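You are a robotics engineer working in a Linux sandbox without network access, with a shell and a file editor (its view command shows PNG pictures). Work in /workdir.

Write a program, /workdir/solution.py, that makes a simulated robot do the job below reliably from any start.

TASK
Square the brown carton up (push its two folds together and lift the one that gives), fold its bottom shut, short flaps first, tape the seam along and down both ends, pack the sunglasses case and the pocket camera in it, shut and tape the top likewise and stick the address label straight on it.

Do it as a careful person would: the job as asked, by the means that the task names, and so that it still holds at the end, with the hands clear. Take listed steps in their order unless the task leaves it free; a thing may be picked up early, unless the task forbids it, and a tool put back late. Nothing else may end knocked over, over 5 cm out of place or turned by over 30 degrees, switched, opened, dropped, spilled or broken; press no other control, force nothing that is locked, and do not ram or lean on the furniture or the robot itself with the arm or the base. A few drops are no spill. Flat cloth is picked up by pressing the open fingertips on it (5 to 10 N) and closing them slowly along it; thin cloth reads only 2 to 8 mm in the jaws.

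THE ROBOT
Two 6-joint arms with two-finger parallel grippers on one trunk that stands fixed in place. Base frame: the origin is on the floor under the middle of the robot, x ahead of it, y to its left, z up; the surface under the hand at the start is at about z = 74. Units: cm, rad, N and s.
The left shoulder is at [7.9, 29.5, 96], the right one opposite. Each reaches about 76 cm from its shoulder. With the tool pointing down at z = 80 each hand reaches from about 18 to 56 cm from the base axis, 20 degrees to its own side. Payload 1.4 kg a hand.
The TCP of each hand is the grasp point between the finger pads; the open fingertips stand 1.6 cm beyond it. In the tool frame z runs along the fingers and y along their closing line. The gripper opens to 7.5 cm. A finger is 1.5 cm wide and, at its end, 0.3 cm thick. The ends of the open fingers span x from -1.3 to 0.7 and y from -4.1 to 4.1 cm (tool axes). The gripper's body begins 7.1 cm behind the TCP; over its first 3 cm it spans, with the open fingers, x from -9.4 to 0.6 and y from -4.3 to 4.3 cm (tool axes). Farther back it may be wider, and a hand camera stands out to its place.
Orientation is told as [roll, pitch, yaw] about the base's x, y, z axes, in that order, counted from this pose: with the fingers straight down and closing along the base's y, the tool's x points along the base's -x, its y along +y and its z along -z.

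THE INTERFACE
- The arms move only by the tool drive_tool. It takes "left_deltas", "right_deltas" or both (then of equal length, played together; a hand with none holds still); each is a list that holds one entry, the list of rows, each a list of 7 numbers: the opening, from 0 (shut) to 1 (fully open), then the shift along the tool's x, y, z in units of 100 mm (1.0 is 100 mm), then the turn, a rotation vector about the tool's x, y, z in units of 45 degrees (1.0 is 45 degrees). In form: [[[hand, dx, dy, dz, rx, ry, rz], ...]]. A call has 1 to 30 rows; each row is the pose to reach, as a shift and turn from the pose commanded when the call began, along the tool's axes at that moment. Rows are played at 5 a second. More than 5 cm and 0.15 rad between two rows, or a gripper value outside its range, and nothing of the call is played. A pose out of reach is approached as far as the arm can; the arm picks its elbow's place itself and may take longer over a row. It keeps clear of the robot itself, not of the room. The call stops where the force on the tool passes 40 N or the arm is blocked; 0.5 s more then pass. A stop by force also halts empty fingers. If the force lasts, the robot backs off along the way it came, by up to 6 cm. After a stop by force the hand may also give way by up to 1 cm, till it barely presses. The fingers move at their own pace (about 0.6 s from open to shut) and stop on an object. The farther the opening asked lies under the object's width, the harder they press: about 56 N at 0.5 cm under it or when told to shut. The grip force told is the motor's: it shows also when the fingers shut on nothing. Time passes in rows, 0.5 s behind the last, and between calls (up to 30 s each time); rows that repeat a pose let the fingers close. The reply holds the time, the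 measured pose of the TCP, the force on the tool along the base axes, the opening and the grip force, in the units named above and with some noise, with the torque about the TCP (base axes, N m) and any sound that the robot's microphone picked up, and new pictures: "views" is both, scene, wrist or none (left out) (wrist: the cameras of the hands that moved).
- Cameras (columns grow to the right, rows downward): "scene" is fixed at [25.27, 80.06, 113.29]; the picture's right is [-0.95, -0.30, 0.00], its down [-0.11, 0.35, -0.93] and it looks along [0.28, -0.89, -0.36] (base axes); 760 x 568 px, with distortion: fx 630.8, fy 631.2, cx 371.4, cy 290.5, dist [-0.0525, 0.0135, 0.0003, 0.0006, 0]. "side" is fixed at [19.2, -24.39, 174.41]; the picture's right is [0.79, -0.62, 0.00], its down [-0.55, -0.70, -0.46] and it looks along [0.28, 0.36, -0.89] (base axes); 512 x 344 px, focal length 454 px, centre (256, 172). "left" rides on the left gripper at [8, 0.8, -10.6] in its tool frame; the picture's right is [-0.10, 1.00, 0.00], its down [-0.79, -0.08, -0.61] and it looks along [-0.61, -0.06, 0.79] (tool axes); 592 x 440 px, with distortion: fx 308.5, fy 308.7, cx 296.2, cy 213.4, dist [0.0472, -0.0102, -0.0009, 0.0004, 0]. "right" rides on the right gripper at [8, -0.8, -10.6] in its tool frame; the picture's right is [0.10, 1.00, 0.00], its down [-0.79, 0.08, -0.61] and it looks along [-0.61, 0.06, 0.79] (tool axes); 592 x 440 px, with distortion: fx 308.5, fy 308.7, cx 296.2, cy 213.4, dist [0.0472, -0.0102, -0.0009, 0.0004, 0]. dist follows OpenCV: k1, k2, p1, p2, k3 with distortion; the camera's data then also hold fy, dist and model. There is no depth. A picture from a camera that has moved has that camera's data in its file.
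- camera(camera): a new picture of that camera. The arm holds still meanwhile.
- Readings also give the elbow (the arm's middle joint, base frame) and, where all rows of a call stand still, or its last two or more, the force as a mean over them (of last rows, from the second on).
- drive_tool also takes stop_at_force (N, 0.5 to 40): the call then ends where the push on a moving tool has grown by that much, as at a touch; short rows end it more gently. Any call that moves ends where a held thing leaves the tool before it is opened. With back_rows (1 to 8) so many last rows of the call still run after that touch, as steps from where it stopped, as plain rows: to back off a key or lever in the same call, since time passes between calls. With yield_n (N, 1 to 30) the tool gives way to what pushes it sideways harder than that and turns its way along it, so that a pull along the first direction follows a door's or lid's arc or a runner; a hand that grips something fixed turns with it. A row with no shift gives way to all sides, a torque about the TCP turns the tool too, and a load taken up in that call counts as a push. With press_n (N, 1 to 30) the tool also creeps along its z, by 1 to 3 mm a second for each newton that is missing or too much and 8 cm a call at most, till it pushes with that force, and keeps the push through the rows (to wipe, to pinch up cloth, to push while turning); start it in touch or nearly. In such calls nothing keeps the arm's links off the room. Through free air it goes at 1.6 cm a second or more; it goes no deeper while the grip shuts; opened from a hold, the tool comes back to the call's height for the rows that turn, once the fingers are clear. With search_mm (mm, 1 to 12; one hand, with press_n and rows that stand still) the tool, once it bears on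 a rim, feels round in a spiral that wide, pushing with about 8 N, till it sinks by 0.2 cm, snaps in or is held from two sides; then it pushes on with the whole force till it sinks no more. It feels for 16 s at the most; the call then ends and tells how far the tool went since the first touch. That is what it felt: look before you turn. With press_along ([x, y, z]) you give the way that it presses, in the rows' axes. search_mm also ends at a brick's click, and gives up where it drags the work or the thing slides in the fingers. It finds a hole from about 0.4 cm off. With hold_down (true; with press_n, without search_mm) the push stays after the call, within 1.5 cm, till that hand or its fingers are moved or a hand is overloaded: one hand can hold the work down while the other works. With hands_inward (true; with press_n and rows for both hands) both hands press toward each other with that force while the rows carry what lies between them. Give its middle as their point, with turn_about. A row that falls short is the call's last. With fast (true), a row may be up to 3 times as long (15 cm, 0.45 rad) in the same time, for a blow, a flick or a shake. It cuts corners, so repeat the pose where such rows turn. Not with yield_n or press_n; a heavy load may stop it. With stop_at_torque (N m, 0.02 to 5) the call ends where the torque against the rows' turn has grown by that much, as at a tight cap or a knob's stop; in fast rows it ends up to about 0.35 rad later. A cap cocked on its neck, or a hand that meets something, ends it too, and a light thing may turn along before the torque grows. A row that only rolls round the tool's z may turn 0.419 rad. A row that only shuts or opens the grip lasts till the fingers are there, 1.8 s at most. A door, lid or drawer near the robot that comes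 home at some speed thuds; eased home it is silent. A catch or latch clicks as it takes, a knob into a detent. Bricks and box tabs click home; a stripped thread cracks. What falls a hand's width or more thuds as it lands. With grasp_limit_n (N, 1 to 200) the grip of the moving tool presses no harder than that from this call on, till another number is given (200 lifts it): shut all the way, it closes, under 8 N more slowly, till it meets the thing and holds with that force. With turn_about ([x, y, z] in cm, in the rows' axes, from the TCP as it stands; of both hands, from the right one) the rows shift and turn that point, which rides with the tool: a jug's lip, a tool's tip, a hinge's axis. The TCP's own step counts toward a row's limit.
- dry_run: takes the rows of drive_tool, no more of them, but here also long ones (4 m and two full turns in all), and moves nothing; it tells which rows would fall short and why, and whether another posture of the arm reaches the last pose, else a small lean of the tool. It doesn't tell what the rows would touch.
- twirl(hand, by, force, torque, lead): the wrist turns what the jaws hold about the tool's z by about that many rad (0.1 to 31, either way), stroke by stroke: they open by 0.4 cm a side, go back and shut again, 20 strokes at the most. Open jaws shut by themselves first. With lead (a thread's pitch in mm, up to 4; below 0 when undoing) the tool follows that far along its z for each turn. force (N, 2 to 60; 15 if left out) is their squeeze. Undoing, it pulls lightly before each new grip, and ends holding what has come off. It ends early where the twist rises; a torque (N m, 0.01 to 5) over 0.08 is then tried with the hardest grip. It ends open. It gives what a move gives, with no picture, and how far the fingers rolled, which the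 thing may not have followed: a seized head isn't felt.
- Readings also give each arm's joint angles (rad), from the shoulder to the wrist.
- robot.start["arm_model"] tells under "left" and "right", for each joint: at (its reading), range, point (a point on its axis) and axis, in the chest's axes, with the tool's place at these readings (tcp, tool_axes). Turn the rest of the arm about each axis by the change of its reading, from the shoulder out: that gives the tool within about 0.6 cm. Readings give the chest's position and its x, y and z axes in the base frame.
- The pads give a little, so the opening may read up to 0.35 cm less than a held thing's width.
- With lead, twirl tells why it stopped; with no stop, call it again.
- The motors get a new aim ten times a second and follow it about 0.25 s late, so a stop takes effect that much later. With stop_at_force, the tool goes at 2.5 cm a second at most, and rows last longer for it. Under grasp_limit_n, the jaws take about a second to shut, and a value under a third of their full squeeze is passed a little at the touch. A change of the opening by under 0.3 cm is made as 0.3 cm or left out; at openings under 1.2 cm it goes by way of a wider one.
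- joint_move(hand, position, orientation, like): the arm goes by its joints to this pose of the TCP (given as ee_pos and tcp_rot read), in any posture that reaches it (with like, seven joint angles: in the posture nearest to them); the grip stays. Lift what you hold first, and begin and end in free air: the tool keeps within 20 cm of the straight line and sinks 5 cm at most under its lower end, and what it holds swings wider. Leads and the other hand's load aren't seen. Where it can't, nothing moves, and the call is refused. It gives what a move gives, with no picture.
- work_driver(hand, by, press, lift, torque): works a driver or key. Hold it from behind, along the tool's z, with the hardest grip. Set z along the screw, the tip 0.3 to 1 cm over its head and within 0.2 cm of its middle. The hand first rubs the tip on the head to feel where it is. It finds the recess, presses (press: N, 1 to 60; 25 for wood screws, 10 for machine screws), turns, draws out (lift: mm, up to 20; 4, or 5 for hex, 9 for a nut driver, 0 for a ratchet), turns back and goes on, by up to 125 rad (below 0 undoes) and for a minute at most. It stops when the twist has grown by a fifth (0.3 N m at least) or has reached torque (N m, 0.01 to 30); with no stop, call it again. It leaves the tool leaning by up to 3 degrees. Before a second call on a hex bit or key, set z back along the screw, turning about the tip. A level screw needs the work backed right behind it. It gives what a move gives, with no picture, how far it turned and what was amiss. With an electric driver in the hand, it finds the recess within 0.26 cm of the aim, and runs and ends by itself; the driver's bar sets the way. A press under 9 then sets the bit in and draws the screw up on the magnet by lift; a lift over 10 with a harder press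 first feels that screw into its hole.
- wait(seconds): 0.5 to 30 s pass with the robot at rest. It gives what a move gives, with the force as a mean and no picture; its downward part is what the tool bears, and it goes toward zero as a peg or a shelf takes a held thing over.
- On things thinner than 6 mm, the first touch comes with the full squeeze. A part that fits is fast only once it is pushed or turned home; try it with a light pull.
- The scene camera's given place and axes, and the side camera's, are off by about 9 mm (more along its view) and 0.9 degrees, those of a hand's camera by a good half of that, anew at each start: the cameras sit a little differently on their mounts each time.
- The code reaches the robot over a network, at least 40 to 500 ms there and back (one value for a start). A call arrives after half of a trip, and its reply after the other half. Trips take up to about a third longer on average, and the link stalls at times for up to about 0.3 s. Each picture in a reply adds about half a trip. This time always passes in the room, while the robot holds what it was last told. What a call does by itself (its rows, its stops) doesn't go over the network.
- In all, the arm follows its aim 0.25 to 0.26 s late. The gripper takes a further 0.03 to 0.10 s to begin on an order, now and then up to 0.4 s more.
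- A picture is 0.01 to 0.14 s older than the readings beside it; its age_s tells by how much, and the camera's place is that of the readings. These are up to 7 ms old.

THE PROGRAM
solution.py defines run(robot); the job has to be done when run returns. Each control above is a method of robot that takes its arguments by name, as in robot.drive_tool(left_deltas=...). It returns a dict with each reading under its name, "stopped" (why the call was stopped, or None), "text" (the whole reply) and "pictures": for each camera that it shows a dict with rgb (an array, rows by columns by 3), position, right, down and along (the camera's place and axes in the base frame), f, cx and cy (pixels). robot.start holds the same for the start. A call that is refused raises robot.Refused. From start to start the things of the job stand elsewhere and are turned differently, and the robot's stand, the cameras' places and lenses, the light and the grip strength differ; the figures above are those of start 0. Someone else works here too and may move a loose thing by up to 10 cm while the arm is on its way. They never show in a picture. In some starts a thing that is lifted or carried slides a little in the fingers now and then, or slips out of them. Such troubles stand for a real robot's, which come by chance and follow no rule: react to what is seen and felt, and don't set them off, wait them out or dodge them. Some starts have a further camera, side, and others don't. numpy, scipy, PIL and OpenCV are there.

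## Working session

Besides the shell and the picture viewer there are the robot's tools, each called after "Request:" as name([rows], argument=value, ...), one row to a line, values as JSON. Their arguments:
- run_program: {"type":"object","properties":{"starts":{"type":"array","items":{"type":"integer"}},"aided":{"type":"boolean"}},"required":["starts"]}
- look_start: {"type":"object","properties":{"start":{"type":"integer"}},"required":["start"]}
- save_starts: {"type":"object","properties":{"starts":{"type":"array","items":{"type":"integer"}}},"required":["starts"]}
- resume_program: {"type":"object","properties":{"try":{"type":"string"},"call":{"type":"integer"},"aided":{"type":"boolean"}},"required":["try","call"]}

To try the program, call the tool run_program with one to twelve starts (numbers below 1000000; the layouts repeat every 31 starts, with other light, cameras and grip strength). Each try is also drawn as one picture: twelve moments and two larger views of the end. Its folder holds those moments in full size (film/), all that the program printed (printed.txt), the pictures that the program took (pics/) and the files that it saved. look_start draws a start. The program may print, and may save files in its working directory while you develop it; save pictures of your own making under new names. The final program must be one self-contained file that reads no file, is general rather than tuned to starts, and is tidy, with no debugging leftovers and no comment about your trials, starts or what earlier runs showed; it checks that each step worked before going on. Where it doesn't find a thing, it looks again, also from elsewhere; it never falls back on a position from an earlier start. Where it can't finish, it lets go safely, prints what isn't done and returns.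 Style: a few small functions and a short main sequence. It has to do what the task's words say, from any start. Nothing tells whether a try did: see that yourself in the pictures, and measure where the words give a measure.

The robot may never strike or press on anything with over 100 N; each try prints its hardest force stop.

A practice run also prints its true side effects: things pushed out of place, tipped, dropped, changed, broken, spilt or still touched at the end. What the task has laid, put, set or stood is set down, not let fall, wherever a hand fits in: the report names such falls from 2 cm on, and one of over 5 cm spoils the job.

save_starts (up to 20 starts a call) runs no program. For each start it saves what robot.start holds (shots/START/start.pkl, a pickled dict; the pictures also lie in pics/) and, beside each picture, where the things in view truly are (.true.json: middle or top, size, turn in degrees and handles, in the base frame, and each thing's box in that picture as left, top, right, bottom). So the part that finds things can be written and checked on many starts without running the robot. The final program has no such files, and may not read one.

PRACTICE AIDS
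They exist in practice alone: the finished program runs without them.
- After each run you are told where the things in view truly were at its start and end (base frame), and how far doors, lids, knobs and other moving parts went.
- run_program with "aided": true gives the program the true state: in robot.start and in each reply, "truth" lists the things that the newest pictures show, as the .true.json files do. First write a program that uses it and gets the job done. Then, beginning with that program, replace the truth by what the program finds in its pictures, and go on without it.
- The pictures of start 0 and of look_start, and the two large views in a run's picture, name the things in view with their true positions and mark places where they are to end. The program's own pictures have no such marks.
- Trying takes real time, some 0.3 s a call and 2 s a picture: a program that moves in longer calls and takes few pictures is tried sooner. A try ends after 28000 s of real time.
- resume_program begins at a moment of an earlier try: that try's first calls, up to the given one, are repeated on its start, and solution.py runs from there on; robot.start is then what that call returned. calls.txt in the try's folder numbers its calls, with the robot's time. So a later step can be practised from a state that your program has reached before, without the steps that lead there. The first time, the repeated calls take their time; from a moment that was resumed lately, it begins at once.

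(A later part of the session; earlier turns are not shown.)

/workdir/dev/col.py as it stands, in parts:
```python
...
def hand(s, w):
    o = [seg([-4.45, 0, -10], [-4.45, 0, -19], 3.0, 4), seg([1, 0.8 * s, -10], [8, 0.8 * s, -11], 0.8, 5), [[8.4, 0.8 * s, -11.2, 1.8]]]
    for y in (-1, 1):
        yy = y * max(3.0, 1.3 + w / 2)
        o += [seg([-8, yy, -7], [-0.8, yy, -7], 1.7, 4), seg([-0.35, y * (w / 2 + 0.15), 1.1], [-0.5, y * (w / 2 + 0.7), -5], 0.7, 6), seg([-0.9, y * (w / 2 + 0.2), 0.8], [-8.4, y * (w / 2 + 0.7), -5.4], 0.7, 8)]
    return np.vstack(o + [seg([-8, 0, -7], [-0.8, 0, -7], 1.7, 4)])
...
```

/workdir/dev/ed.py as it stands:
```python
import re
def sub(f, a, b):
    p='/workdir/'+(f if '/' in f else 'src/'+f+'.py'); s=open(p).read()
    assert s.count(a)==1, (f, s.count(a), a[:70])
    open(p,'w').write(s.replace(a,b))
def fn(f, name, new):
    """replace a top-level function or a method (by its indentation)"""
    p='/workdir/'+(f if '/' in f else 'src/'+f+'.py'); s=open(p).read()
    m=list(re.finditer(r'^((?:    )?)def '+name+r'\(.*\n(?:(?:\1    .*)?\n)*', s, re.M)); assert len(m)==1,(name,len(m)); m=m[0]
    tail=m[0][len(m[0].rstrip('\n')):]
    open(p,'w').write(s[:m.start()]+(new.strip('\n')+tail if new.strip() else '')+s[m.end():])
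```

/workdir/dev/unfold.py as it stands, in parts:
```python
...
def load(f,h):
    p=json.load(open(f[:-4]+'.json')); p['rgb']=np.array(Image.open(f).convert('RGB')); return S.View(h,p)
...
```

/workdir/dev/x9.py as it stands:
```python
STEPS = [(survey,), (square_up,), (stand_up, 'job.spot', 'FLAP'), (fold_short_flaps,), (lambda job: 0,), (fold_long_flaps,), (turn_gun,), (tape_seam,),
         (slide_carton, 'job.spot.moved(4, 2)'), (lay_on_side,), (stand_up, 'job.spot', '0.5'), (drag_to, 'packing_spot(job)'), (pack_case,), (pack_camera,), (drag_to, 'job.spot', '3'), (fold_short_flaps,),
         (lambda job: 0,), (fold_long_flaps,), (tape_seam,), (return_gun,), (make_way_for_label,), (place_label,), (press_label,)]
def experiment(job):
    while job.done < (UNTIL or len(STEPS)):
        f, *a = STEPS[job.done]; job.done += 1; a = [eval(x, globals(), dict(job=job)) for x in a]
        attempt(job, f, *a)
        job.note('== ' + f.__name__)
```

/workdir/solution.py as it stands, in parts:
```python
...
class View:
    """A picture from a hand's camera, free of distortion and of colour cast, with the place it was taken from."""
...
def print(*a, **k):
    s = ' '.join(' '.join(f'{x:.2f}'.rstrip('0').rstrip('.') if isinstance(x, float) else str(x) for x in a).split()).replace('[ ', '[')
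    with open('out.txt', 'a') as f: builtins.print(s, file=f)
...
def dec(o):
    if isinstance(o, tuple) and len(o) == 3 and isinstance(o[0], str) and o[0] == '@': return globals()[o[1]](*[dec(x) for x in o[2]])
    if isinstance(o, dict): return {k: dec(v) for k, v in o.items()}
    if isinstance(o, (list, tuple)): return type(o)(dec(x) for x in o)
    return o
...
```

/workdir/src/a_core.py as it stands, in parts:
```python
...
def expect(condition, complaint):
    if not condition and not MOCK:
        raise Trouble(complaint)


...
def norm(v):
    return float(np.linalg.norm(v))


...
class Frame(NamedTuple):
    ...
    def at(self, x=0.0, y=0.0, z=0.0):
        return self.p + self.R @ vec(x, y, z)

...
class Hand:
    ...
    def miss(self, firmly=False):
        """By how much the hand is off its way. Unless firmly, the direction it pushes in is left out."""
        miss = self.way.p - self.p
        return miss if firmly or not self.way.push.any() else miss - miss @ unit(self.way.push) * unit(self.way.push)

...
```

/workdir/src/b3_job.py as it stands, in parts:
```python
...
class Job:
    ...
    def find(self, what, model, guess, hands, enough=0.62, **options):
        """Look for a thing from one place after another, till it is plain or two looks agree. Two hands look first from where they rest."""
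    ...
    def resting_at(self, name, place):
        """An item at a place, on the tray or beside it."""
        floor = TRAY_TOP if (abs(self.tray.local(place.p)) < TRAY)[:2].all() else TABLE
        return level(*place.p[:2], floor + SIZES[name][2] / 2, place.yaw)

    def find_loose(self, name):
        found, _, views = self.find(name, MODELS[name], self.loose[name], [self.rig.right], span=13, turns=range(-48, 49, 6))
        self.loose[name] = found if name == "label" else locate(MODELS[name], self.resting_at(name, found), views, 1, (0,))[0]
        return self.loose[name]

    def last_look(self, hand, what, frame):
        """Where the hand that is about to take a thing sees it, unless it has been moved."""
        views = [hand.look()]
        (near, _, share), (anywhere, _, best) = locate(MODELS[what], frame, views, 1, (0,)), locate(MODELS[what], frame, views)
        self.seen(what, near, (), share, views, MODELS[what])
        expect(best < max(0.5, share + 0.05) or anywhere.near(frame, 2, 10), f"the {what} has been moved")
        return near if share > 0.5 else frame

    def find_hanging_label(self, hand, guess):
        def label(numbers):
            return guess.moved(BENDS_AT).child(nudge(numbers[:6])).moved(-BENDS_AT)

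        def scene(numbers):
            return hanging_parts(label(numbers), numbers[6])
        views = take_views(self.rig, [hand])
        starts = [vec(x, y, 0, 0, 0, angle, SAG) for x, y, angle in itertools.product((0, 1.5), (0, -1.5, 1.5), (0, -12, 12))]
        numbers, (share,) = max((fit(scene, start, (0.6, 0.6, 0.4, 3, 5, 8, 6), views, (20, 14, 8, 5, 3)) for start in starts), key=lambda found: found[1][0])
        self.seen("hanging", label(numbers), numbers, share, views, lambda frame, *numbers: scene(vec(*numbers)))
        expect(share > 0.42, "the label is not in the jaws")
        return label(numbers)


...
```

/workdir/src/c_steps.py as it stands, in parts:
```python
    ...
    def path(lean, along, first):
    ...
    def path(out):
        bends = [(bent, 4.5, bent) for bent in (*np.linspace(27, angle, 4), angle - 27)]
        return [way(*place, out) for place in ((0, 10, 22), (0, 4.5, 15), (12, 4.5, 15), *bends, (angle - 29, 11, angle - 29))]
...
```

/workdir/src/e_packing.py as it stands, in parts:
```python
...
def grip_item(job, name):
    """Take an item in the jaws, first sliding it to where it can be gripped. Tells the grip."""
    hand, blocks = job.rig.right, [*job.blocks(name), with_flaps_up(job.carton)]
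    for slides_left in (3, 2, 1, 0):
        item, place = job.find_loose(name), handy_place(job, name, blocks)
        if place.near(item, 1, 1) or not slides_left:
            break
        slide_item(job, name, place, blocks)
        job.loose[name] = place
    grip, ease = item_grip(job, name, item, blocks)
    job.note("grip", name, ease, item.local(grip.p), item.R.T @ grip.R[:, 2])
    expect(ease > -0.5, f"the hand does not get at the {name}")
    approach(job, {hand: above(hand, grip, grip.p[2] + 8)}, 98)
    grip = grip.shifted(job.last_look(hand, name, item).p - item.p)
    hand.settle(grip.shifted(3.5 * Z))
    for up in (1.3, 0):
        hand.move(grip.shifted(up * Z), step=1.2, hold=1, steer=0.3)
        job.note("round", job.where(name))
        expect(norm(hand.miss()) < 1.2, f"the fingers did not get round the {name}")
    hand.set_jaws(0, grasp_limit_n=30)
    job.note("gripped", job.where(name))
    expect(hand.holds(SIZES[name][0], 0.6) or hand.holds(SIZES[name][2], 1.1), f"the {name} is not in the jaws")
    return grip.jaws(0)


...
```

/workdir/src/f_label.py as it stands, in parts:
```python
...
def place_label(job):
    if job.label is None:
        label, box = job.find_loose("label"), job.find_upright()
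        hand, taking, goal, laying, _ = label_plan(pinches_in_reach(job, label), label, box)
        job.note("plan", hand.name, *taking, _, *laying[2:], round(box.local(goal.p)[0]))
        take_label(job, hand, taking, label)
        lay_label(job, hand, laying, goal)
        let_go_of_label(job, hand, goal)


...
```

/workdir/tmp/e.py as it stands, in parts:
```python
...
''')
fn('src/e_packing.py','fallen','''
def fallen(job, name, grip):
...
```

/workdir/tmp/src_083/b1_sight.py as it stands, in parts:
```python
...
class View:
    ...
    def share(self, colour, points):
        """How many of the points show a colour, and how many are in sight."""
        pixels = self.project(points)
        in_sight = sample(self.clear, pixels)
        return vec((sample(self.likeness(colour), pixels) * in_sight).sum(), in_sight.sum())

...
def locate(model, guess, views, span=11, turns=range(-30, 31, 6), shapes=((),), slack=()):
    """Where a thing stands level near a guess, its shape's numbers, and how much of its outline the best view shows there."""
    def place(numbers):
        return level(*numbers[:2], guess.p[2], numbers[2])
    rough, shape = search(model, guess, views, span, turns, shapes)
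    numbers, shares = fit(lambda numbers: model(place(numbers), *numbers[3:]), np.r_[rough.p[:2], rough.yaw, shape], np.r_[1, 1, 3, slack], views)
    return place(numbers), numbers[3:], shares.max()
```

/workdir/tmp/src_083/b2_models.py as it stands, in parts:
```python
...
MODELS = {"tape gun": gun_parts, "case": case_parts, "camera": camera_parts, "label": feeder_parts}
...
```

```bash
cd /workdir && ls runs | tail -30; cat dev/harness.py; sed -n 1,80p src/c_steps.py; for r in 08; do grep -H "hanging" runs/${r}*/out.txt | grep -i seen | cut -c1-200; done
```

```text
084_start134
084_start135
085_start125
085_start132
086_start115
086_start116
086_start117
086_start118
086_start124
086_start125
086_start127
086_start128
086_start129
086_start132
086_start133
086_start135
087_start133
088_start133
089_start136
089_start137
089_start138
089_start139
089_start140
089_start141
089_start142
089_start143
089_start144
089_start145
089_start146
089_start147

# ======== dev harness
import builtins, pickle, base64, traceback
np.set_printoptions(precision=1, suppress=True, linewidth=250)
RESUME = None
QUIET = ()
def print(*a, **k):
    s = ' '.join(' '.join(f'{x:.2f}'.rstrip('0').rstrip('.') if isinstance(x, float) else str(x) for x in a).split()).replace('[ ', '[')
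    with open('out.txt', 'a') as f: builtins.print(s, file=f)
def enc(o):
    if isinstance(o, tuple) and hasattr(o, '_fields'): return ('@', type(o).__name__, [enc(x) for x in o])
    if isinstance(o, dict): return {k: enc(v) for k, v in o.items()}
    if isinstance(o, (list, tuple)): return type(o)(enc(x) for x in o)
    return o
def dec(o):
    if isinstance(o, tuple) and len(o) == 3 and isinstance(o[0], str) and o[0] == '@': return globals()[o[1]](*[dec(x) for x in o[2]])
    if isinstance(o, dict): return {k: dec(v) for k, v in o.items()}
    if isinstance(o, (list, tuple)): return type(o)(dec(x) for x in o)
    return o
_call = Rig.call
def call(self, name, **kw):
    r = _call(self, name, **kw); self.n += 1
    self.T.update({t['name']: t for t in r.get('truth') or []}); self.fresh = {t['name'] for t in r.get('truth') or []}
    if r.get('stopped') or 'out of reach' in r['text']: print(f'[{self.n}] STOP', r.get('stopped'), [l[:150] for l in r['text'].split('\n') if 'out of reach' in l])
    if r.get('heard') and r['heard'] != 'rip': print(f'[{self.n}] heard', r['heard'])
    if 'left_ee_pos' in r: self.last = r
    if not MOCK:
        with open('replies.pkl', 'ab') as f: pickle.dump((self.n, {k: v for k, v in r.items() if k != 'pictures'}), f)
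        job = self.job
        with open('state.pkl', 'ab') as f: pickle.dump((self.n, enc(dict(T=self.T, hands=[{k: v for k, v in vars(h).items() if k != 'rig'} for h in self.hands], job={k: v for k, v in vars(job).items() if k not in ('rig', 'pictures')}))), f)
    return r
Rig.call = call; Rig.n = 0; Rig.last = {}; Rig.fresh = (); Rig.T = {}; MOCK = False
def brief(T):
    c = T.get('brown carton'); o = []
    if c: o.append(f"C{c['centre']}y{c['yaw']:.0f}t{c['tilt']}".replace(' ', ''))
    for n, t in sorted(T.items()):
        if 'now' in t and abs(t['now']) > 0.5 and n.split()[2:] not in (['back', 'wall'], ['right', 'wall']): o.append(''.join(w[0] for w in n.split()[2:]) + f"={t['now']:.0f}")
    return ' '.join(o)
def note(self, tag, *a):
    g = self.rig
    if MOCK or tag in QUIET: return
    if tag == 'roll': return print(f'[{g.n}]', *a, gunerr(g), brief(g.T).split()[0], 'RIP' * ('rip' in (g.last.get('heard') or '')))
    print(f'[{g.n}]', tag, *a, *[f"{h.name[0].upper()}{h.p}e{h.way.p - h.p}" + (f'w{h.opening}' if h.way.grip == 0 and h.opening > 0.05 else '') for h in g.hands if not (resting(h) or h.aside)], gunerr(g), brief(g.T), 'RIP' * ('rip' in (g.last.get('heard') or '')))
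def gunerr(g):
    h = g.left
    if norm(h.point) < 10 or 'blue tape gun' not in g.fresh: return ''
    return f"g{np.array(g.T['blue tape gun']['centre']) - (h.p - h.R @ GUN_AXES @ ROLLER)}"
def wall(T, k): return np.array(T['brown carton' + k]['centre'])
NAMES = {'case': 'sunglasses case', 'camera': 'pocket camera', 'label': 'address label', 'tape gun': 'blue tape gun'}
def true_frame(T, what):
    if what in NAMES: t = T[NAMES[what]]; return level(*t['centre'], t['yaw'] + 90 * (what != 'tape gun'))
    if what == 'tray': return true_frame(T, 'case').moved(4.5)
    if what == 'lying carton': t = T['brown carton']; return level(*t['centre'], t['yaw'] + 90)
    if abs(wall(T, '')[2] - wall(T, ' back wall')[2]) > 7: return level(*(wall(T, '') + wall(T, ' back wall')) / 2, wrap(T['brown carton']['yaw'] + 90, 180))
    a, b = wall(T, ' left wall'), wall(T, ' right wall'); return level(*(a + b) / 2, wrap(heading(a - b) - 90, 180))
class TrueJob(Job):
    note = note
    def __init__(s, robot):
        pic = dict(position=[0, 0, 0], right=X, down=Y, along=Z)
        fake = type('F', (), dict(start=dict(pictures=dict(left=pic, right=pic), **{n + k: v for n in ('left', 'right') for k, v in (('_ee_pos', [30, 0, 100]), ('_tcp_rot', [0, 0, 0]), ('_gripper_width', 7.5))})))
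        Job.__init__(s, fake if RESUME else robot); s.rig.robot = robot; s.rig.job = s; s.rig.T = {t['name']: t for t in robot.start.get('truth') or []}; s.gauge = ZERO; s.done = 0
        if RESUME:
            s.rig.n, st = min(pickle.loads(base64.b64decode(RESUME)), key=lambda r: abs(r[0] - robot.start['clock']))[1]; st = dec(st); s.rig.T = {**st['T'], **s.rig.T}; vars(s).update(st['job'])
            for h, d in zip(s.rig.hands, st['hands']): vars(h).update(d)
    def seen(s, what, frame, numbers, share, views, model):
        try:
            t = true_frame(s.rig.T, what)
            if what == 'lying carton' and not s.gauge.any(): s.gauge = frame.p - t.p
            err = f'err{(frame.p - t.p - s.gauge)[:2]}{wrap(frame.yaw - t.yaw, 180):.0f}'
        except KeyError: err = ''
        if 'seen' not in QUIET or share < 0.6: print(f'[{s.rig.n}] seen', what, frame.p[:2], round(frame.yaw), np.round(numbers) if len(numbers) else '', f'q{share * 100:.0f}', err)
        ims = []
        for v in views:
            P = model(frame, *numbers); E = v.edges(P, 3); im = v.rgb.copy()
            for p, w in zip(v.project(E.mix @ corners_of(P)), E.weight): cv2.circle(im, tuple(np.int32(np.clip(p, -999, 999) * 16).tolist()), 22, (0, 255, 0) if w > 0 else (255, 0, 0), -1, cv2.LINE_AA, 4)
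            ims.append(im)
        with open('views.pkl', 'ab') as f: pickle.dump((s.rig.n, what, enc(frame), numbers, share, dict(s.rig.T), [dict(jpg=cv2.imencode('.png', v.rgb)[1], camera=enc(v.camera), focal=v.focal, centre=v.centre, grey=v.hand.grey) for v in views]), f)
        cv2.imwrite(f'seen_{s.rig.n:03}.jpg', np.hstack(ims)[:, :, ::-1])
    def where(s, name):
        t = s.rig.T.get(NAMES[name]); return f"{t['centre']}y{t['yaw']:.0f}t{t['tilt']}" if t else ''
    def lab(s):
        t = s.rig.T.get('address label'); return f"{t['centre']} y{t['yaw']} t{t['tilt']} {t.get('foot_top_z')}" if t else ''
    def snap(s, *names):
        for c in names: s.rig.call('camera', camera=c)
def run(robot):
    job = TrueJob(robot)
    try: experiment(job)
    except Exception: print(' | '.join(traceback.format_exc().split('\n')[-7:][::-1]))
def step(job, f, *a):
    f(job, *a); job.note('== ' + f.__name__)

# ---------------------------------------------------------------- making up the carton

def rest_way(hand, swing=-40, lean=22):
    """Where a hand waits: swung in, with its camera on the work, or swung out of the other's way."""
    azimuth = swing * hand.side
    return Way(shoulder(hand.side) + turn(Z, azimuth) @ vec(22, 0, 2 + 0.4 * lean), tool(azimuth, lean), WIDE)


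def resting(hand):
    return norm(hand.way.p - rest_way(hand).p) < 1


def above(hand, way, height):
    """A way raised to a height, and leaning out or in as far as the arm's reach needs there."""
    way = way.shifted(max(0, height - way.p[2]) * Z).pushing(ZERO)
    axis = turn(Z, hand.joints(way)[0][0]) @ -Y
    options = [(way._replace(R=turn(axis, angle) @ way.R),) for angle in sorted(range(-40, 70, 5), key=abs)]
    return easiest(options, lambda raised: hand.ease([raised]))[0]


def withdraw(job, *hands, height=103):
    job.rig.move({hand: above(hand, hand.way, height) for hand in hands}, grasp_limit_n=FULL_GRIP)
    job.rig.travel({hand: rest_way(hand) for hand in job.rig.hands if hand in hands or hand.aside})
    for hand in job.rig.hands:
        hand.aside = False


def reach_over(job, plans):
    """Travel to ways over the work, a resting hand making room."""
    for hand in job.rig.hands:
        hand.aside = hand not in plans and (hand.aside or resting(hand))
    job.rig.travel({**plans, **{hand: rest_way(hand, 15) for hand in job.rig.hands if hand.aside}})


def approach(job, goals, height=103):
    """Bring hands over their goals and down to them."""
    reach_over(job, {hand: above(hand, way, height) for hand, way in goals.items()})
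    job.rig.move(goals, hold=1, steer=0.8)


def get_clear(job):
    """Take the hands off whatever they touch or pinch, and back to where they rest."""
    busy = [hand for hand in job.rig.hands if not resting(hand)]
    for hand in busy:
        hand.back_off(ZERO)
        hand.set_jaws(min(hand.opening + 2.5, WIDE))
    for hand in busy:
        if hand.p[2] < 99:
            hand.back_off(2 * Z - 2 * hand.R[:, 2])
    if busy:
        withdraw(job, *busy)


def attempt(job, step, *arguments):
    """Do a step. Where it goes wrong, get clear and begin it anew, with a new look."""
    for tries_left in range(5, -1, -1):
        try:
            return step(job, *arguments)
        except Trouble as trouble:
            print(f"{step.__name__}: {trouble}")
            job.note("TROUBLE")
            for _ in range(2):
                with contextlib.suppress(Trouble):
                    get_clear(job)
            if not tries_left:
                raise


def fold_way(hand, flat, x, lean, out, inset=0.0, higher=0.0):
    """The jaws so far open that, with the outer fingertip on the table, the inner one is level with a fold's crease."""
    fold, height = (LONG / 2, 0.42) if hand.side > 0 else (-LONG / 2 - SHORT, 0.6 + higher)
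    spread = height / (sind(lean) * cosd(out))
    p = flat.at(x, fold + hand.side * (spread / 2 * cosd(lean) - inset), height / 2 + 0.15)
    return Way(p, flat.R @ turn(Y, -out) @ turn(X, -hand.side * lean) @ DOWN, spread - 0.6)


def fold_path(angle):
    """How far the right fingertip has gone with its fold when the carton is open by an angle."""
    return 13.3 * vec(0, 1 - cosd(angle), max(0, sind(angle) - 0.035))
runs/080_start102/out.txt:[819] seen hanging [36.2 0.2] 100 [1. 0. 0. 4. 2. 5. 14.] q71 err[-2.7 -0.9]-79
runs/086_start115/out.txt:[898] seen hanging [36.8 5.8] -127 [-0. 0. -0. -3. 5. -1. 15.] q48 err[-0.9 2.3]-90
runs/086_start116/out.txt:[928] seen hanging [38.2 15.7] -131 [0. 0. 0. -3. -2. -3. 13.] q71 err[-1.4 1.9]88
runs/086_start117/out.txt:[909] seen hanging [39.1 5.7] -135 [-1. 2. -0. 1. -5. -6. 14.] q61 err[0.5 1.8]83
runs/086_start118/out.txt:[910] seen hanging [40.6 2.2] -136 [-0. -0. 0. -1. -2. -1. 11.] q70 err[2. -0.8]85
runs/086_start124/out.txt:[1016] seen hanging [42.1 19.6] -138 [0. -0. 0. -1. -1. -1. 15.] q71 err[1.7 -0.2]86
runs/086_start125/out.txt:[923] seen hanging [40.4 -1.8] 46 [0. -0. 0. 1. 2. -0. 13.] q84 err[1.6 -2. ]-90
runs/086_start127/out.txt:[910] seen hanging [40.6 1.3] 51 [-0. 0. 1. -1. 2. -0. 14.] q79 err[1.7 -1.7]-89
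runs/086_start128/out.txt:[1211] seen hanging [38.7 12.1] 44 [-0. 1. 1. -1. 3. -3. 15.] q77 err[0.9 -1.5]87
runs/086_start129/out.txt:[912] seen hanging [40. 8.9] -134 [0. 0. 0. 0. 2. -2. 12.] q55 err[2.4 -0.7]85
runs/086_start132/out.txt:[893] seen hanging [45.3 10.9] 45 [0. 1. 1. -0. 1. -0. 16.] q70 err[1.4 -1.3]-89
runs/086_start133/out.txt:[1071] seen hanging [37.6 -0.1] 100 [1. -0. 0. 6. 3. 6. 15.] q84 err[-1.9 -3. ]-79
runs/086_start135/out.txt:[944] seen hanging [41.1 -0.9] 44 [0. -0. 0. -1. 1. -1. 9.] q76 err[1.4 -1.5]89
runs/089_start136/out.txt:[893] seen hanging [40.2 8.4] 46 [-0. -0. -0. -1. 1. -1. 17.] q70 err[1.2 -1.9]89
runs/089_start137/out.txt:[959] seen hanging [40.7 -0.5] 48 [0. 1. 1. -2. 2. -0. 14.] q93 err[1.5 -1. ]89
runs/089_start138/out.txt:[909] seen hanging [39.1 3.3] 44 [-1. 0. -0. -0. 1. -1. 15.] q64 err[0.4 -2.2]87
runs/089_start139/out.txt:[925] seen hanging [40.2 -1.8] 48 [0. 0. 0. -1. 0. -1. 12.] q62 err[1.2 -1.7]-90
runs/089_start140/out.txt:[927] seen hanging [40.2 -2.1] 50 [-0. 0. 0. -3. 1. 0. 16.] q66 err[0.9 -1.6]-89
runs/089_start141/out.txt:[898] seen hanging [40.2 2.7] 48 [0. 0. 0. -2. 2. -1. 12.] q91 err[1.4 -1.6]89
runs/089_start142/out.txt:[914] seen hanging [42.3 0.2] 49 [0. 0. 0. -1. 1. 0. 13.] q70 err[1.5 -1.5]-88
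runs/089_start143/out.txt:[898] seen hanging [39.8 0.8] 46 [0. 0. 0. 0. -1. -1. 14.] q64 err[1.5 -1.8]88
runs/089_start144/out.txt:[905] seen hanging [36.8 0.9] 49 [-1. 0. 0. -1. 1. -0. 12.] q71 err[-2.7 0.9]90
runs/089_start145/out.txt:[919] seen hanging [40.5 -0.9] 47 [-0. 0. 0. 0. 2. -1. 15.] q84 err[1.5 -2. ]88
runs/089_start146/out.txt:[931] seen hanging [36.9 5.5] -127 [-0. 0. -0. -4. 4. 0. 14.] q36 err[-0.8 2.3]-88
runs/089_start146/out.txt:[966] seen hanging [39.1 4.8] -132 [-1. 2. 0. 0. 3. -3. 10.] q15 err[1.4 1.6]87
runs/089_start146/out.txt:[996] seen hanging [39. 4.6] -131 [-1. 2. 0. -0. 3. -3. 9.] q15 err[1.4 1.4]87
runs/089_start146/out.txt:[1026] seen hanging [39.6 3.9] -121 [-1. 3. 0. 1. 2. 5. 12.] q9 err[1.9 0.7]-83
runs/089_start146/out.txt:[1059] seen hanging [39.4 4.3] -121 [-1. 3. 0. 1. 2. 4. 11.] q9 err[1.7 1.1]-83
runs/089_start146/out.txt:[1094] seen hanging [39.4 4.1] -118 [-1. 3. 0. 1. 2. 7. 12.] q11 err[1.8 0.9]-80
```

View /workdir/tmp/m.png

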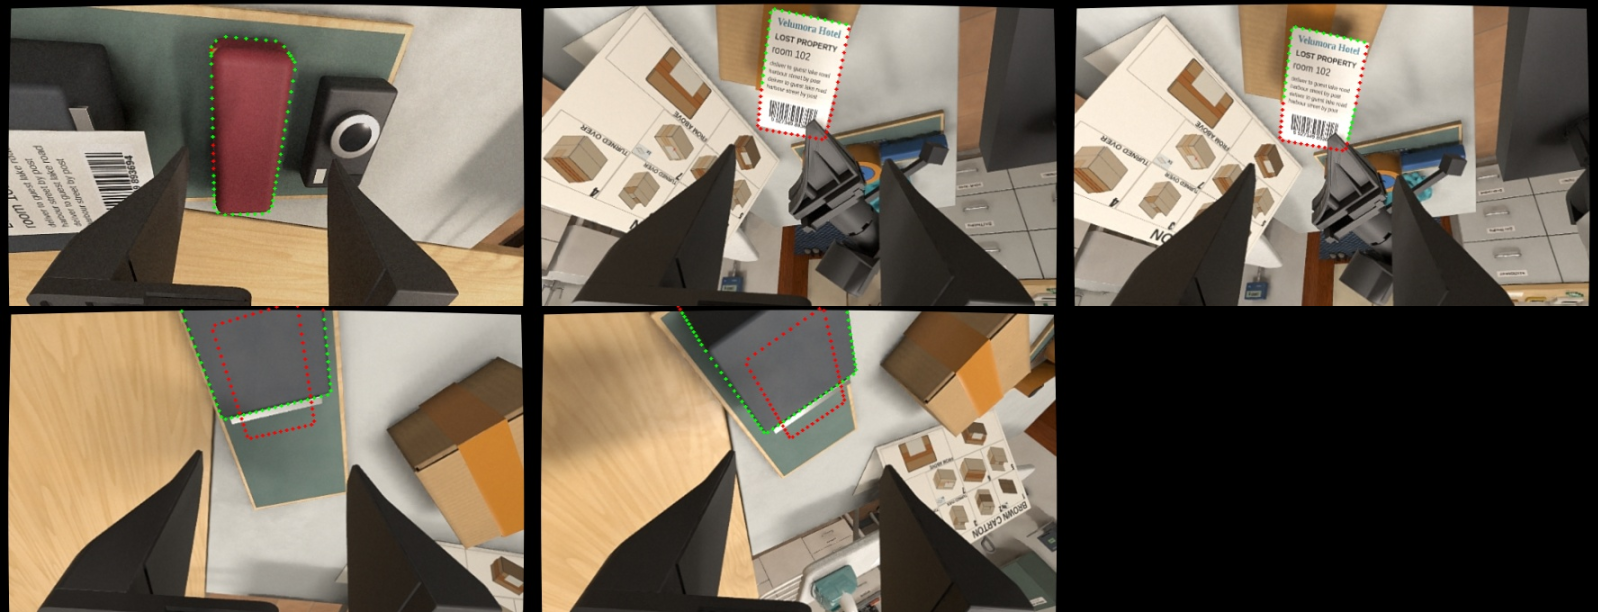

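```bash
cd /workdir && grep -h -E "round|gripped|\] grip " runs/089_start147/out.txt | cut -c1-170 | head -12; echo; grep -h -E "\] round" runs/08[69]*/out.txt | sed -E 's/.*e(\[[^]]*\]).*/\1/' | tr -d '[]' | awk '{m=$1*$1+$2*$2+$3*$3; printf "%.1f %s\n", sqrt(m), $0}' | sort -rn | head -24
```

```text
[318] gun gripped L[45.5 46.2 75.6]e[0.1 0. 0.2]w2.18 C[37.6,7.8,86.1]y-138t90 bbf=53 btf=2 fbf=53 lbf=89 ltf=1 lw=88 rbf=90
[342] gun gripped L[41.3 55.6 75.6]e[-0. -0. 0.1]w2.18 C[37.6,7.8,86.1]y-138t90 bbf=53 btf=2 fbf=53 lbf=89 ltf=1 lw=88 rbf=90
[503] grip case 0.67 [-0. -3.1 -0.8] [-0.1 0.1 -1. ] C[41.6,8.1,79.2]y-55t90 bbf=90 fbf=90 ftf=1 lbf=90 ltf=1 lw=88 rbf=90
[509] round [56.6, -16.9, 77.1]y104t0 R[56.6 -14.1 78.1]e[-0.3 -0.1 -0.5] C[41.6,8.1,79.2]y-55t90 bbf=90 fbf=90 ftf=1 lbf=90 ltf=1 lw=88 rbf=90
[510] round [56.6, -16.9, 77.1]y104t0 R[57.3 -13.9 77.4]e[-1. -0.3 -1.1] C[41.6,8.1,79.2]y-55t90 bbf=90 fbf=90 ftf=1 lbf=90 ltf=1 lw=88 rbf=90
pack_case: the fingers did not get round the case
[524] grip case 0.73 [-0. -3.1 -0.8] [-0.1 0.1 -1. ] C[41.6,8.1,79.2]y-55t90 bbf=90 fbf=90 ftf=1 lbf=90 ltf=1 lw=88 rbf=90
[531] round [56.6, -16.9, 77.1]y104t0 R[56.6 -14.2 78.2]e[-0.3 -0.1 -0.7] C[41.6,8.1,79.2]y-55t90 bbf=90 fbf=90 ftf=1 lbf=90 ltf=1 lw=88 rbf=90
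[532] round [56.6, -16.9, 77.1]y104t0 R[57.2 -14. 77.4]e[-0.9 -0.2 -1.2] C[41.6,8.1,79.2]y-55t90 bbf=90 fbf=90 ftf=1 lbf=90 ltf=1 lw=88 rbf=90
pack_case: the fingers did not get round the case
[546] grip case 0.71 [-0. -3.1 -0.8] [-0.1 0.1 -1. ] C[41.6,8.1,79.2]y-55t90 bbf=90 fbf=90 ftf=1 lbf=90 ltf=1 lw=88 rbf=90
[552] round [56.6, -16.9, 77.1]y104t0 R[56.6 -14.2 78.1]e[-0.3 -0.1 -0.6] C[41.6,8.1,79.2]y-55t90 bbf=90 fbf=90 ftf=1 lbf=90 ltf=1 lw=88 rbf=90

2.4 -0.3 -0. -2.4
2.1 -0.5 -0. -2. 
1.5 -1. -0.3 -1.1
1.5 -0.9 -0.3 -1.1
1.5 -0.9 -0.3 -1.1
1.5 -0.9 -0.2 -1.2
1.5 -0.7 -0.2 -1.3
1.4 -0.9 -0.2 -1.1
1.4 -0.6 -0.1 -1.3
1.1 -0.8 -0.2 -0.8
1.0 -0.5 -0.1 -0.9
1.0 -0.3 -0.1 -0.9
0.9 -0.4 0. -0.8
0.9 -0.3 -0.2 -0.8
0.8 0.3 0.2 0.7
0.8 -0.3 0.1 -0.7
0.8 -0.3 -0.1 -0.7
0.7 -0.4 -0.1 -0.6
0.7 -0.3 0. -0.6
0.7 -0.3 -0.1 -0.6
0.7 -0.3 -0.1 -0.6
0.7 -0.2 0.1 -0.7
0.7 -0.2 0. -0.7
0.6 -0.4 -0.1 -0.4
```

```bash
cd /workdir && python3 - <<'E'
import sys; sys.path.insert(0,'dev')
from ed import *
sub('e_packing','expect(norm(hand.miss()) < 1.2, f"the fingers','expect(abs(hand.miss()).max() < 1.7, f"the fingers')
sub('b3_job','expect(share > 0.42, "the label is not in the jaws")','expect(share > 0.22, "the label is not in the jaws")')
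fn('b3_job','find_loose','''
    def find_loose(self, name):
        found, _, views = self.find(name, MODELS[name], self.loose[name], [self.rig.right], span=13, turns=range(-48, 49, 6))
        self.loose[name] = locate(MODELS[name], self.resting_at(name, found), views, 1, (0,))[0]
        return self.loose[name]

    def find_label_on_feeder(self):
        self.feeder, _, views = self.find("label", feeder_parts, self.feeder, [self.rig.right], span=13, turns=range(-48, 49, 6))
        white, in_sight = sum(view.share("white", np.linspace(self.feeder.at(-2, y), self.feeder.at(5, y), 20)) for view in views for y in (-3, 0, 3))
        expect(white > in_sight / 4, "the label is not on its feeder")
        return self.feeder
''')
sub('f_label','job.find_loose("label")','job.find_label_on_feeder()')
E
grep -n '"label"' src/*.py; grep -n "feeder" src/*.py | cut -c1-170
```

```text
src/b0_things.py:11:SIZES = {"case": vec(5.2, 14, 3.8), "camera": vec(5.6, 9.6, 3.4), "label": vec(LABEL_LENGTH, LABEL_WIDTH, 0.2)}
src/b2_models.py:78:MODELS = {"tape gun": gun_parts, "case": case_parts, "camera": camera_parts, "label": feeder_parts}
src/b2_models.py:83:    return {"case": tray.moved(-4.5, 0, 2.5), "camera": tray.moved(-12.8, 0, 2.3), "label": tray.moved(7.3, 0, 8.1)}
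src/b2_models.py:88:    return [block("green", tray, (-15.8, 15.8), (-7.8, 7.8), (TRAY[2],))] + case_parts(things["case"]) + feeder_parts(things["label"])
src/b3_job.py:198:        self.feeder, _, views = self.find("label", feeder_parts, self.feeder, [self.rig.right], span=13, turns=range(-48, 49, 6))
src/b3_job.py:246:    job.feeder = job.loose["label"]
src/f_label.py:44:        return min(reach, clearance(hand.balls(way), job.blocks("label")) / 0.3, clearance(hand.balls(before), [DECK, TABLE_TOP]))
src/f_label.py:190:    job.label = job.find("label", label_parts, job.label, job.rig.hands, span=4)[0]
src/b2_models.py:74:def feeder_parts(label):
src/b2_models.py:78:MODELS = {"tape gun": gun_parts, "case": case_parts, "camera": camera_parts, "label": feeder_parts}
src/b2_models.py:88:    return [block("green", tray, (-15.8, 15.8), (-7.8, 7.8), (TRAY[2],))] + case_parts(things["case"]) + feeder_parts(things["label"])
src/b3_job.py:34:    """1 if the line of sight from a way to a point passes well clear of the label feeder."""
src/b3_job.py:35:    if job.feeder is None or norm(point - job.feeder.p) < 5:
src/b3_job.py:38:    return clearance(beads(point + 4 * sight, point + 20 * sight, 0, 9), job.feeder_blocks()) / 5
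src/b3_job.py:107:        self.carton = self.gun = self.gun_home = self.gun_board = self.tray = self.feeder = self.leaflet = self.edge = self.spot = self.tape_spot = self
src/b3_job.py:125:        blocks = [*self.boards(), *self.feeder_blocks(), (self.leaflet, vec(5, 26, 15))]
src/b3_job.py:130:    def feeder_blocks(self):
src/b3_job.py:131:        return [(self.feeder.moved(2.9, 0, -3.8), vec(5.4, 5.9, 3.75)), (self.feeder.moved(-2.85, 0, -0.15), vec(0.35, 4.8, 0.1))]
src/b3_job.py:197:    def find_label_on_feeder(self):
src/b3_job.py:198:        self.feeder, _, views = self.find("label", feeder_parts, self.feeder, [self.rig.right], span=13, turns=range(-48, 49, 6))
src/b3_job.py:199:        white, in_sight = sum(view.share("white", np.linspace(self.feeder.at(-2, y), self.feeder.at(5, y), 20)) for view in views for y in (-3, 0, 3))
src/b3_job.py:200:        expect(white > in_sight / 4, "the label is not on its feeder")
src/b3_job.py:201:        return self.feeder
src/b3_job.py:246:    job.feeder = job.loose["label"]
src/f_label.py:40:    """The hands and pinches that get at the label on its feeder, those first that bend it least, and how easily they do."""
src/f_label.py:68:    def ease(hand, pinch, at_feeder):
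src/f_label.py:70:        return min(at_feeder, clearance(arm, carton) / 1.5, laying(hand, *pinch[:2])[2])
src/f_label.py:71:    hand, pinch, at_feeder = easiest(pinches, ease)
src/f_label.py:72:    return hand, pinch, *laying(hand, *pinch[:2])[:2], ease(hand, pinch, at_feeder)
src/f_label.py:77:    box, pinches = job.find_upright(), pinches_in_reach(job, job.feeder)
src/f_label.py:82:        return label_plan(pinches, job.feeder, place)[-1] / (0.6 if place is box else 1)
src/f_label.py:169:        label, box = job.find_label_on_feeder(), job.find_upright()
```

```bash
cd /workdir && python3 - <<'E'
import sys; sys.path.insert(0,'dev')
from ed import *
sub('b2_models',', "label": feeder_parts}','}')
E
dev/mk x9.py && cat > tmp/chk.py <<'E'
import sys,glob,pickle,numpy as np,cv2
sys.path.insert(0,'/workdir')
import solution as S
def stream(p):
    f=open(p,'rb')
    while True:
        try: yield pickle.load(f)
        except EOFError: return
def mk(d):
    v=S.View.__new__(S.View); v.rgb=cv2.imdecode(d['jpg'],1); v.camera=S.dec(d['camera']); v.focal=d['focal']; v.centre=d['centre']; v.maps={}
    levels=np.log(cv2.GaussianBlur(v.rgb.astype(np.float32),(0,0),0.7)+3)
    shade,light=levels[...,::2]-levels[...,1:2],levels[...,1]
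    v.shade,v.light=shade-d['grey'][0],light-d['grey'][1]
    fingers=cv2.fillPoly(np.zeros(light.shape,np.uint8),[S.FINGERS],1)&(v.light<-0.6)
    v.clear=cv2.erode(np.float32(v.rgb.any(2)&~fingers.astype(bool)),np.ones((5,5)))
    return v
out=[]
for p in sorted(glob.glob('/workdir/runs/08[69]*/views.pkl')):
    for n,what,fr,num,share,T,vs in stream(p):
        fr=S.dec(fr)
        if what=='label' and fr.p[2]<83.5:
            views=[mk(d) for d in vs]
            w,i=sum(v.share('white',np.linspace(fr.at(-2,y),fr.at(5,y),20)) for v in views for y in (-3,0,3))
            out.append(f"{p.split('/')[-2][-3:]}:{w/i:.2f}/{i:.0f}")
print(' '.join(out))
E
python3 tmp/chk.py; dev/mock 0 22 23 2>&1 | tail -5; dev/final
```

```text
115:0.99/60 116:0.98/60 117:0.98/60 118:0.99/60 124:1.00/60 124:1.00/60 125:0.99/60 127:0.99/60 128:0.99/60 129:0.99/60 132:1.00/60 133:0.98/60 135:0.99/60 136:0.99/60 137:1.00/60 138:1.00/60 139:1.00/60 140:0.99/60 141:0.99/60 142:0.99/60 143:0.99/60 144:0.99/60 145:0.99/60 146:0.99/60 146:0.01/60 146:0.01/120 146:0.00/60 146:0.00/120 146:0.00/60 146:0.00/120 146:0.00/60 146:0.01/120 146:0.00/60 146:0.01/120
grip_item r.reach 2 0:1.4@1751 23:2.1@1751
grip_item r.things 3 0:-0.1@1753 22:-0.1@1753 23:-0.1@1753
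pack r.reach 1 0:2.6@1800
slide_item r.things 1 0:-0.2@1702
stand_up r.deck 1 22:0.0@1216
unused in module {'weight'}
undefined set()
2037 lines; longest 165
```

Request:
run_program(starts=[146,147,148,149,150,151,152,153,154,155,156,160])

```text
start 146: the program ran to its end; ended at 1665 s after 988 calls; force stops 0; side effects: none; picture: runs/090_start146/film.png
truly, at the start (base frame, cm): brown carton middle [37.5, 17.0, 74.2], turned -109.0 degrees; sunglasses case middle [41.8, -22.9, 77.1], turned 114.0 degrees; brown carton inside top [33.3, 18.4, 81.3], turned -109.0 degrees; pocket camera middle [49.4, -19.5, 76.9], turned 114.0 degrees; address label middle [31.0, -27.6, 82.7], turned 114.0 degrees; brown carton back bottom flap middle [24.9, 6.5, 75.1], turned to 0.0 degrees (shut 90.0, open 0.0); brown carton back wall middle [33.0, 3.7, 75.1], turned to 178.0 degrees (shut 90.0, open 0.0); brown carton front bottom flap middle [29.3, 19.8, 74.2], turned to 0.0 degrees (shut 90.0, open 0.0); brown carton left bottom flap middle [30.6, 22.5, 74.8], turned to 0.0 degrees (shut 90.0, open 0.0); brown carton left wall middle [38.5, 19.9, 74.8], turned to 2.0 degrees (shut 90.0, open 0.0); brown carton right bottom flap middle [24.3, 3.5, 74.4], turned to -0.0 degrees (shut 90.0, open 0.0); brown carton right wall middle [32.1, 0.9, 74.4], turned to 2.0 degrees (shut 90.0, open 0.0); brown carton back top flap middle [41.2, 1.0, 75.1], turned to 0.0 degrees (shut 90.0, open 0.0); brown carton front top flap middle [45.7, 14.3, 74.2], turned to 0.0 degrees (shut 90.0, open 0.0); brown carton left top flap middle [46.3, 17.2, 74.8], turned to 0.0 degrees (shut 90.0, open 0.0); label feeder middle [28.6, -28.7, 78.9], turned 114.0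 degrees
truly, at the end (base frame, cm): brown carton middle [43.1, -0.6, 79.2], turned -128.0 degrees; sunglasses case middle [34.9, 6.5, 76.6], turned 53.0 degrees; brown carton inside top [37.5, 3.8, 74.8], turned -128.0 degrees; pocket camera middle [41.1, 2.0, 76.4], turned 52.0 degrees; address label middle [35.5, 5.6, 84.5], turned 139.0 degrees; brown carton back top flap middle [34.6, 6.0, 84.3], turned to 90.2 degrees (shut 90.0, open 0.0); brown carton right top flap middle [33.4, -1.4, 83.9], turned to 89.9 degrees (shut 90.0, open 0.0); brown carton back wall middle [31.8, 8.2, 79.2], turned to 90.4 degrees (shut 90.0, open 0.0); brown carton left top flap middle [41.6, 9.0, 83.9], turned to 89.9 degrees (shut 90.0, open 0.0); label feeder middle [28.6, -28.7, 78.9], turned 114.0 degrees; brown carton right wall middle [31.2, -4.3, 79.2], turned to 89.6 degrees (shut 90.0, open 0.0); brown carton front top flap middle [40.3, 1.6, 84.3], turned to 90.2 degrees (shut 90.0, open 0.0); brown carton left wall middle [43.7, 11.8, 79.2], turned to 89.6 degrees (shut 90.0, open 0.0); brown carton back bottom flap middle [34.6, 6.0, 74.2], turned to 90.0 degrees (shut 90.0, open 0.0); lost property board middle [37.7, -24.7, 74.6], turned 114.0 degrees; brown carton left bottom flap middle [41.6, 9.0, 74.5], turned to 89.7 degrees (shut 90.0, open 0.0)
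truly, parts that move: brown carton back bottom flap turns from 90 (shut) to 0 (open) degrees: 0 at the start, -24.6 to 90.4 on the way, 90 at the end; brown carton back wall turns from 90 (shut) to 0 (open) degrees: 178 at the start, 45 to 178 on the way, 90.4 at the end; brown carton front bottom flap turns from 90 (shut) to 0 (open) degrees: 0 at the start, -1.8 to 90.3 on the way, 90 at the end; brown carton left bottom flap turns from 90 (shut) to 0 (open) degrees: 0 at the start, 0 to 147.4 on the way, 89.7 at the end; brown carton left wall turns from 90 (shut) to 0 (open) degrees: 2 at the start, 2 to 135 on the way, 89.6 at the end; brown carton right bottom flap turns from 90 (shut) to 0 (open) degrees: -0 at the start, -0 to 147.5 on the way, 89.7 at the end; brown carton right wall turns from 90 (shut) to 0 (open) degrees: 2 at the start, 2 to 135 on the way, 89.6 at the end; brown carton back top flap turns from 90 (shut) to 0 (open) degrees: 0 at the start, -0.5 to 90.3 on the way, 90.2 at the end
The carton is packed, taped and labelled.

start 147: the program ran to its end; ended at 1943 s after 981 calls; force stops 0; side effects: none; picture: runs/090_start147/film.png
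truly, at the start (base frame, cm): brown carton middle [51.2, 27.0, 74.2], turned -80.0 degrees; sunglasses case middle [56.6, -16.9, 77.1], turned 104.0 degrees; brown carton inside top [46.8, 26.2, 81.3], turned -80.0 degrees; pocket camera middle [64.6, -14.9, 76.9], turned 104.0 degrees; address label middle [45.2, -19.8, 82.7], turned 104.0 degrees; brown carton left bottom flap middle [42.5, 28.5, 74.8], turned to 0.0 degrees (shut 90.0, open 0.0); brown carton front bottom flap middle [42.7, 25.5, 74.2], turned to 0.0 degrees (shut 90.0, open 0.0); brown carton back bottom flap middle [45.3, 11.7, 75.1], turned to 0.0 degrees (shut 90.0, open 0.0); brown carton right bottom flap middle [46.2, 8.8, 74.4], turned to -0.0 degrees (shut 90.0, open 0.0); brown carton left wall middle [50.7, 30.0, 74.8], turned to 2.0 degrees (shut 90.0, open 0.0); brown carton back wall middle [53.7, 13.3, 75.1], turned to 178.0 degrees (shut 90.0, open 0.0); label feeder middle [42.6, -20.5, 78.9], turned 104.0 degrees; brown carton right wall middle [54.3, 10.3, 74.4], turned to 2.0 degrees (shut 90.0, open 0.0); brown carton left top flap middle [58.8, 31.5, 74.8], turned to 0.0 degrees (shut 90.0, open 0.0); brown carton front top flap middle [59.7, 28.6, 74.2], turned to 0.0 degrees (shut 90.0, open 0.0); brown carton back top flap middle [62.2, 14.8, 75.1], turned to 0.0 degrees (shut 90.0, open 0.0)
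truly, at the end (base frame, cm): brown carton middle [45.4, 8.6, 79.2], turned -133.0 degrees; sunglasses case middle [35.2, 14.3, 76.6], turned 49.0 degrees; brown carton inside top [40.1, 13.5, 74.8], turned -133.0 degrees; pocket camera middle [42.2, 10.6, 76.4], turned -130.0 degrees; address label middle [38.0, 15.2, 84.5], turned 136.0 degrees; brown carton back top flap middle [37.4, 15.8, 84.3], turned to 90.2 degrees (shut 90.0, open 0.0); brown carton right top flap middle [35.5, 8.6, 83.9], turned to 89.9 degrees (shut 90.0, open 0.0); brown carton back wall middle [34.7, 18.3, 79.2], turned to 90.7 degrees (shut 90.0, open 0.0); brown carton front top flap middle [42.8, 11.0, 84.3], turned to 90.3 degrees (shut 90.0, open 0.0); brown carton right wall middle [33.1, 6.0, 79.2], turned to 89.3 degrees (shut 90.0, open 0.0); brown carton left top flap middle [44.6, 18.3, 83.9], turned to 89.9 degrees (shut 90.0, open 0.0); label feeder middle [42.6, -20.5, 78.9], turned 104.0 degrees; brown carton back bottom flap middle [37.4, 15.8, 74.2], turned to 90.0 degrees (shut 90.0, open 0.0); brown carton left wall middle [47.0, 20.9, 79.2], turned to 89.3 degrees (shut 90.0, open 0.0); brown carton front bottom flap middle [42.8, 11.0, 74.2], turned to 90.0 degrees (shut 90.0, open 0.0); brown carton left bottom flap middle [44.6, 18.3, 74.5], turned to 89.7 degrees (shut 90.0, open 0.0)
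truly, parts that move: brown carton left bottom flap turns from 90 (shut) to 0 (open) degrees: 0 at the start, 0 to 146.8 on the way, 89.7 at the end; brown carton front bottom flap turns from 90 (shut) to 0 (open) degrees: 0 at the start, 0 to 90.3 on the way, 90 at the end; brown carton back bottom flap turns from 90 (shut) to 0 (open) degrees: 0 at the start, -6.6 to 90.3 on the way, 90 at the end; brown carton right bottom flap turns from 90 (shut) to 0 (open) degrees: -0 at the start, -0 to 148.4 on the way, 89.8 at the end; brown carton left wall turns from 90 (shut) to 0 (open) degrees: 2 at the start, 2 to 135 on the way, 89.3 at the end; brown carton back wall turns from 90 (shut) to 0 (open) degrees: 178 at the start, 45 to 178 on the way, 90.7 at the end; brown carton right wall turns from 90 (shut) to 0 (open) degrees: 2 at the start, 2 to 135 on the way, 89.3 at the end; brown carton left top flap turns from 90 (shut) to 0 (open) degrees: 0 at the start, 0 to 147.6 on the way, 89.9 at the end
The carton is packed, taped and labelled.

start 148: the program ran to its end; ended at 1771 s after 994 calls; force stops 0; side effects: none; picture: runs/090_start148/film.png
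truly, at the start (base frame, cm): brown carton middle [40.7, 20.4, 74.2], turned -93.0 degrees; sunglasses case middle [49.4, -22.3, 77.1], turned 116.0 degrees; brown carton inside top [36.3, 20.7, 81.3], turned -93.0 degrees; pocket camera middle [56.9, -18.6, 76.9], turned 116.0 degrees; address label middle [38.9, -27.5, 82.7], turned 116.0 degrees; brown carton back bottom flap middle [31.3, 7.0, 75.1], turned to 0.0 degrees (shut 90.0, open 0.0); brown carton front bottom flap middle [32.1, 20.9, 74.2], turned to 0.0 degrees (shut 90.0, open 0.0); brown carton left bottom flap middle [32.7, 23.9, 74.8], turned to 0.0 degrees (shut 90.0, open 0.0); brown carton back wall middle [39.9, 6.4, 75.1], turned to 178.0 degrees (shut 90.0, open 0.0); label feeder middle [36.5, -28.7, 78.9], turned 116.0 degrees; brown carton left wall middle [40.9, 23.4, 74.8], turned to 2.0 degrees (shut 90.0, open 0.0); brown carton right wall middle [39.7, 3.4, 74.4], turned to 2.0 degrees (shut 90.0, open 0.0); brown carton back top flap middle [48.5, 5.9, 75.1], turned to 0.0 degrees (shut 90.0, open 0.0); brown carton front top flap middle [49.3, 19.9, 74.2], turned to 0.0 degrees (shut 90.0, open 0.0); brown carton left top flap middle [49.1, 22.9, 74.8], turned to 0.0 degrees (shut 90.0, open 0.0); brown carton right top flap middle [47.9, 3.0, 74.4], turned to -0.0 degrees (shut 90.0, open 0.0)
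truly, at the end (base frame, cm): brown carton middle [45.5, -0.8, 79.2], turned -130.0 degrees; sunglasses case middle [37.4, 6.8, 76.6], turned 49.0 degrees; brown carton inside top [40.0, 3.9, 74.8], turned -130.0 degrees; pocket camera middle [43.2, 2.3, 76.4], turned 49.0 degrees; address label middle [38.4, 5.2, 84.5], turned 139.0 degrees; brown carton back top flap middle [37.2, 6.2, 84.3], turned to 90.3 degrees (shut 90.0, open 0.0); brown carton right top flap middle [35.7, -1.2, 83.9], turned to 89.9 degrees (shut 90.0, open 0.0); brown carton back wall middle [34.5, 8.5, 79.2], turned to 90.4 degrees (shut 90.0, open 0.0); brown carton left top flap middle [44.3, 8.9, 83.9], turned to 89.9 degrees (shut 90.0, open 0.0); brown carton right wall middle [33.3, -3.9, 79.2], turned to 89.6 degrees (shut 90.0, open 0.0); brown carton front top flap middle [42.7, 1.5, 84.3], turned to 90.2 degrees (shut 90.0, open 0.0); label feeder middle [36.6, -28.7, 78.9], turned 116.0 degrees; brown carton left wall middle [46.6, 11.6, 79.2], turned to 89.6 degrees (shut 90.0, open 0.0); brown carton back bottom flap middle [37.2, 6.2, 74.2], turned to 90.0 degrees (shut 90.0, open 0.0); brown carton left bottom flap middle [44.3, 8.9, 74.5], turned to 89.7 degrees (shut 90.0, open 0.0); lost property board middle [45.5, -24.4, 74.6], turned 116.0 degrees
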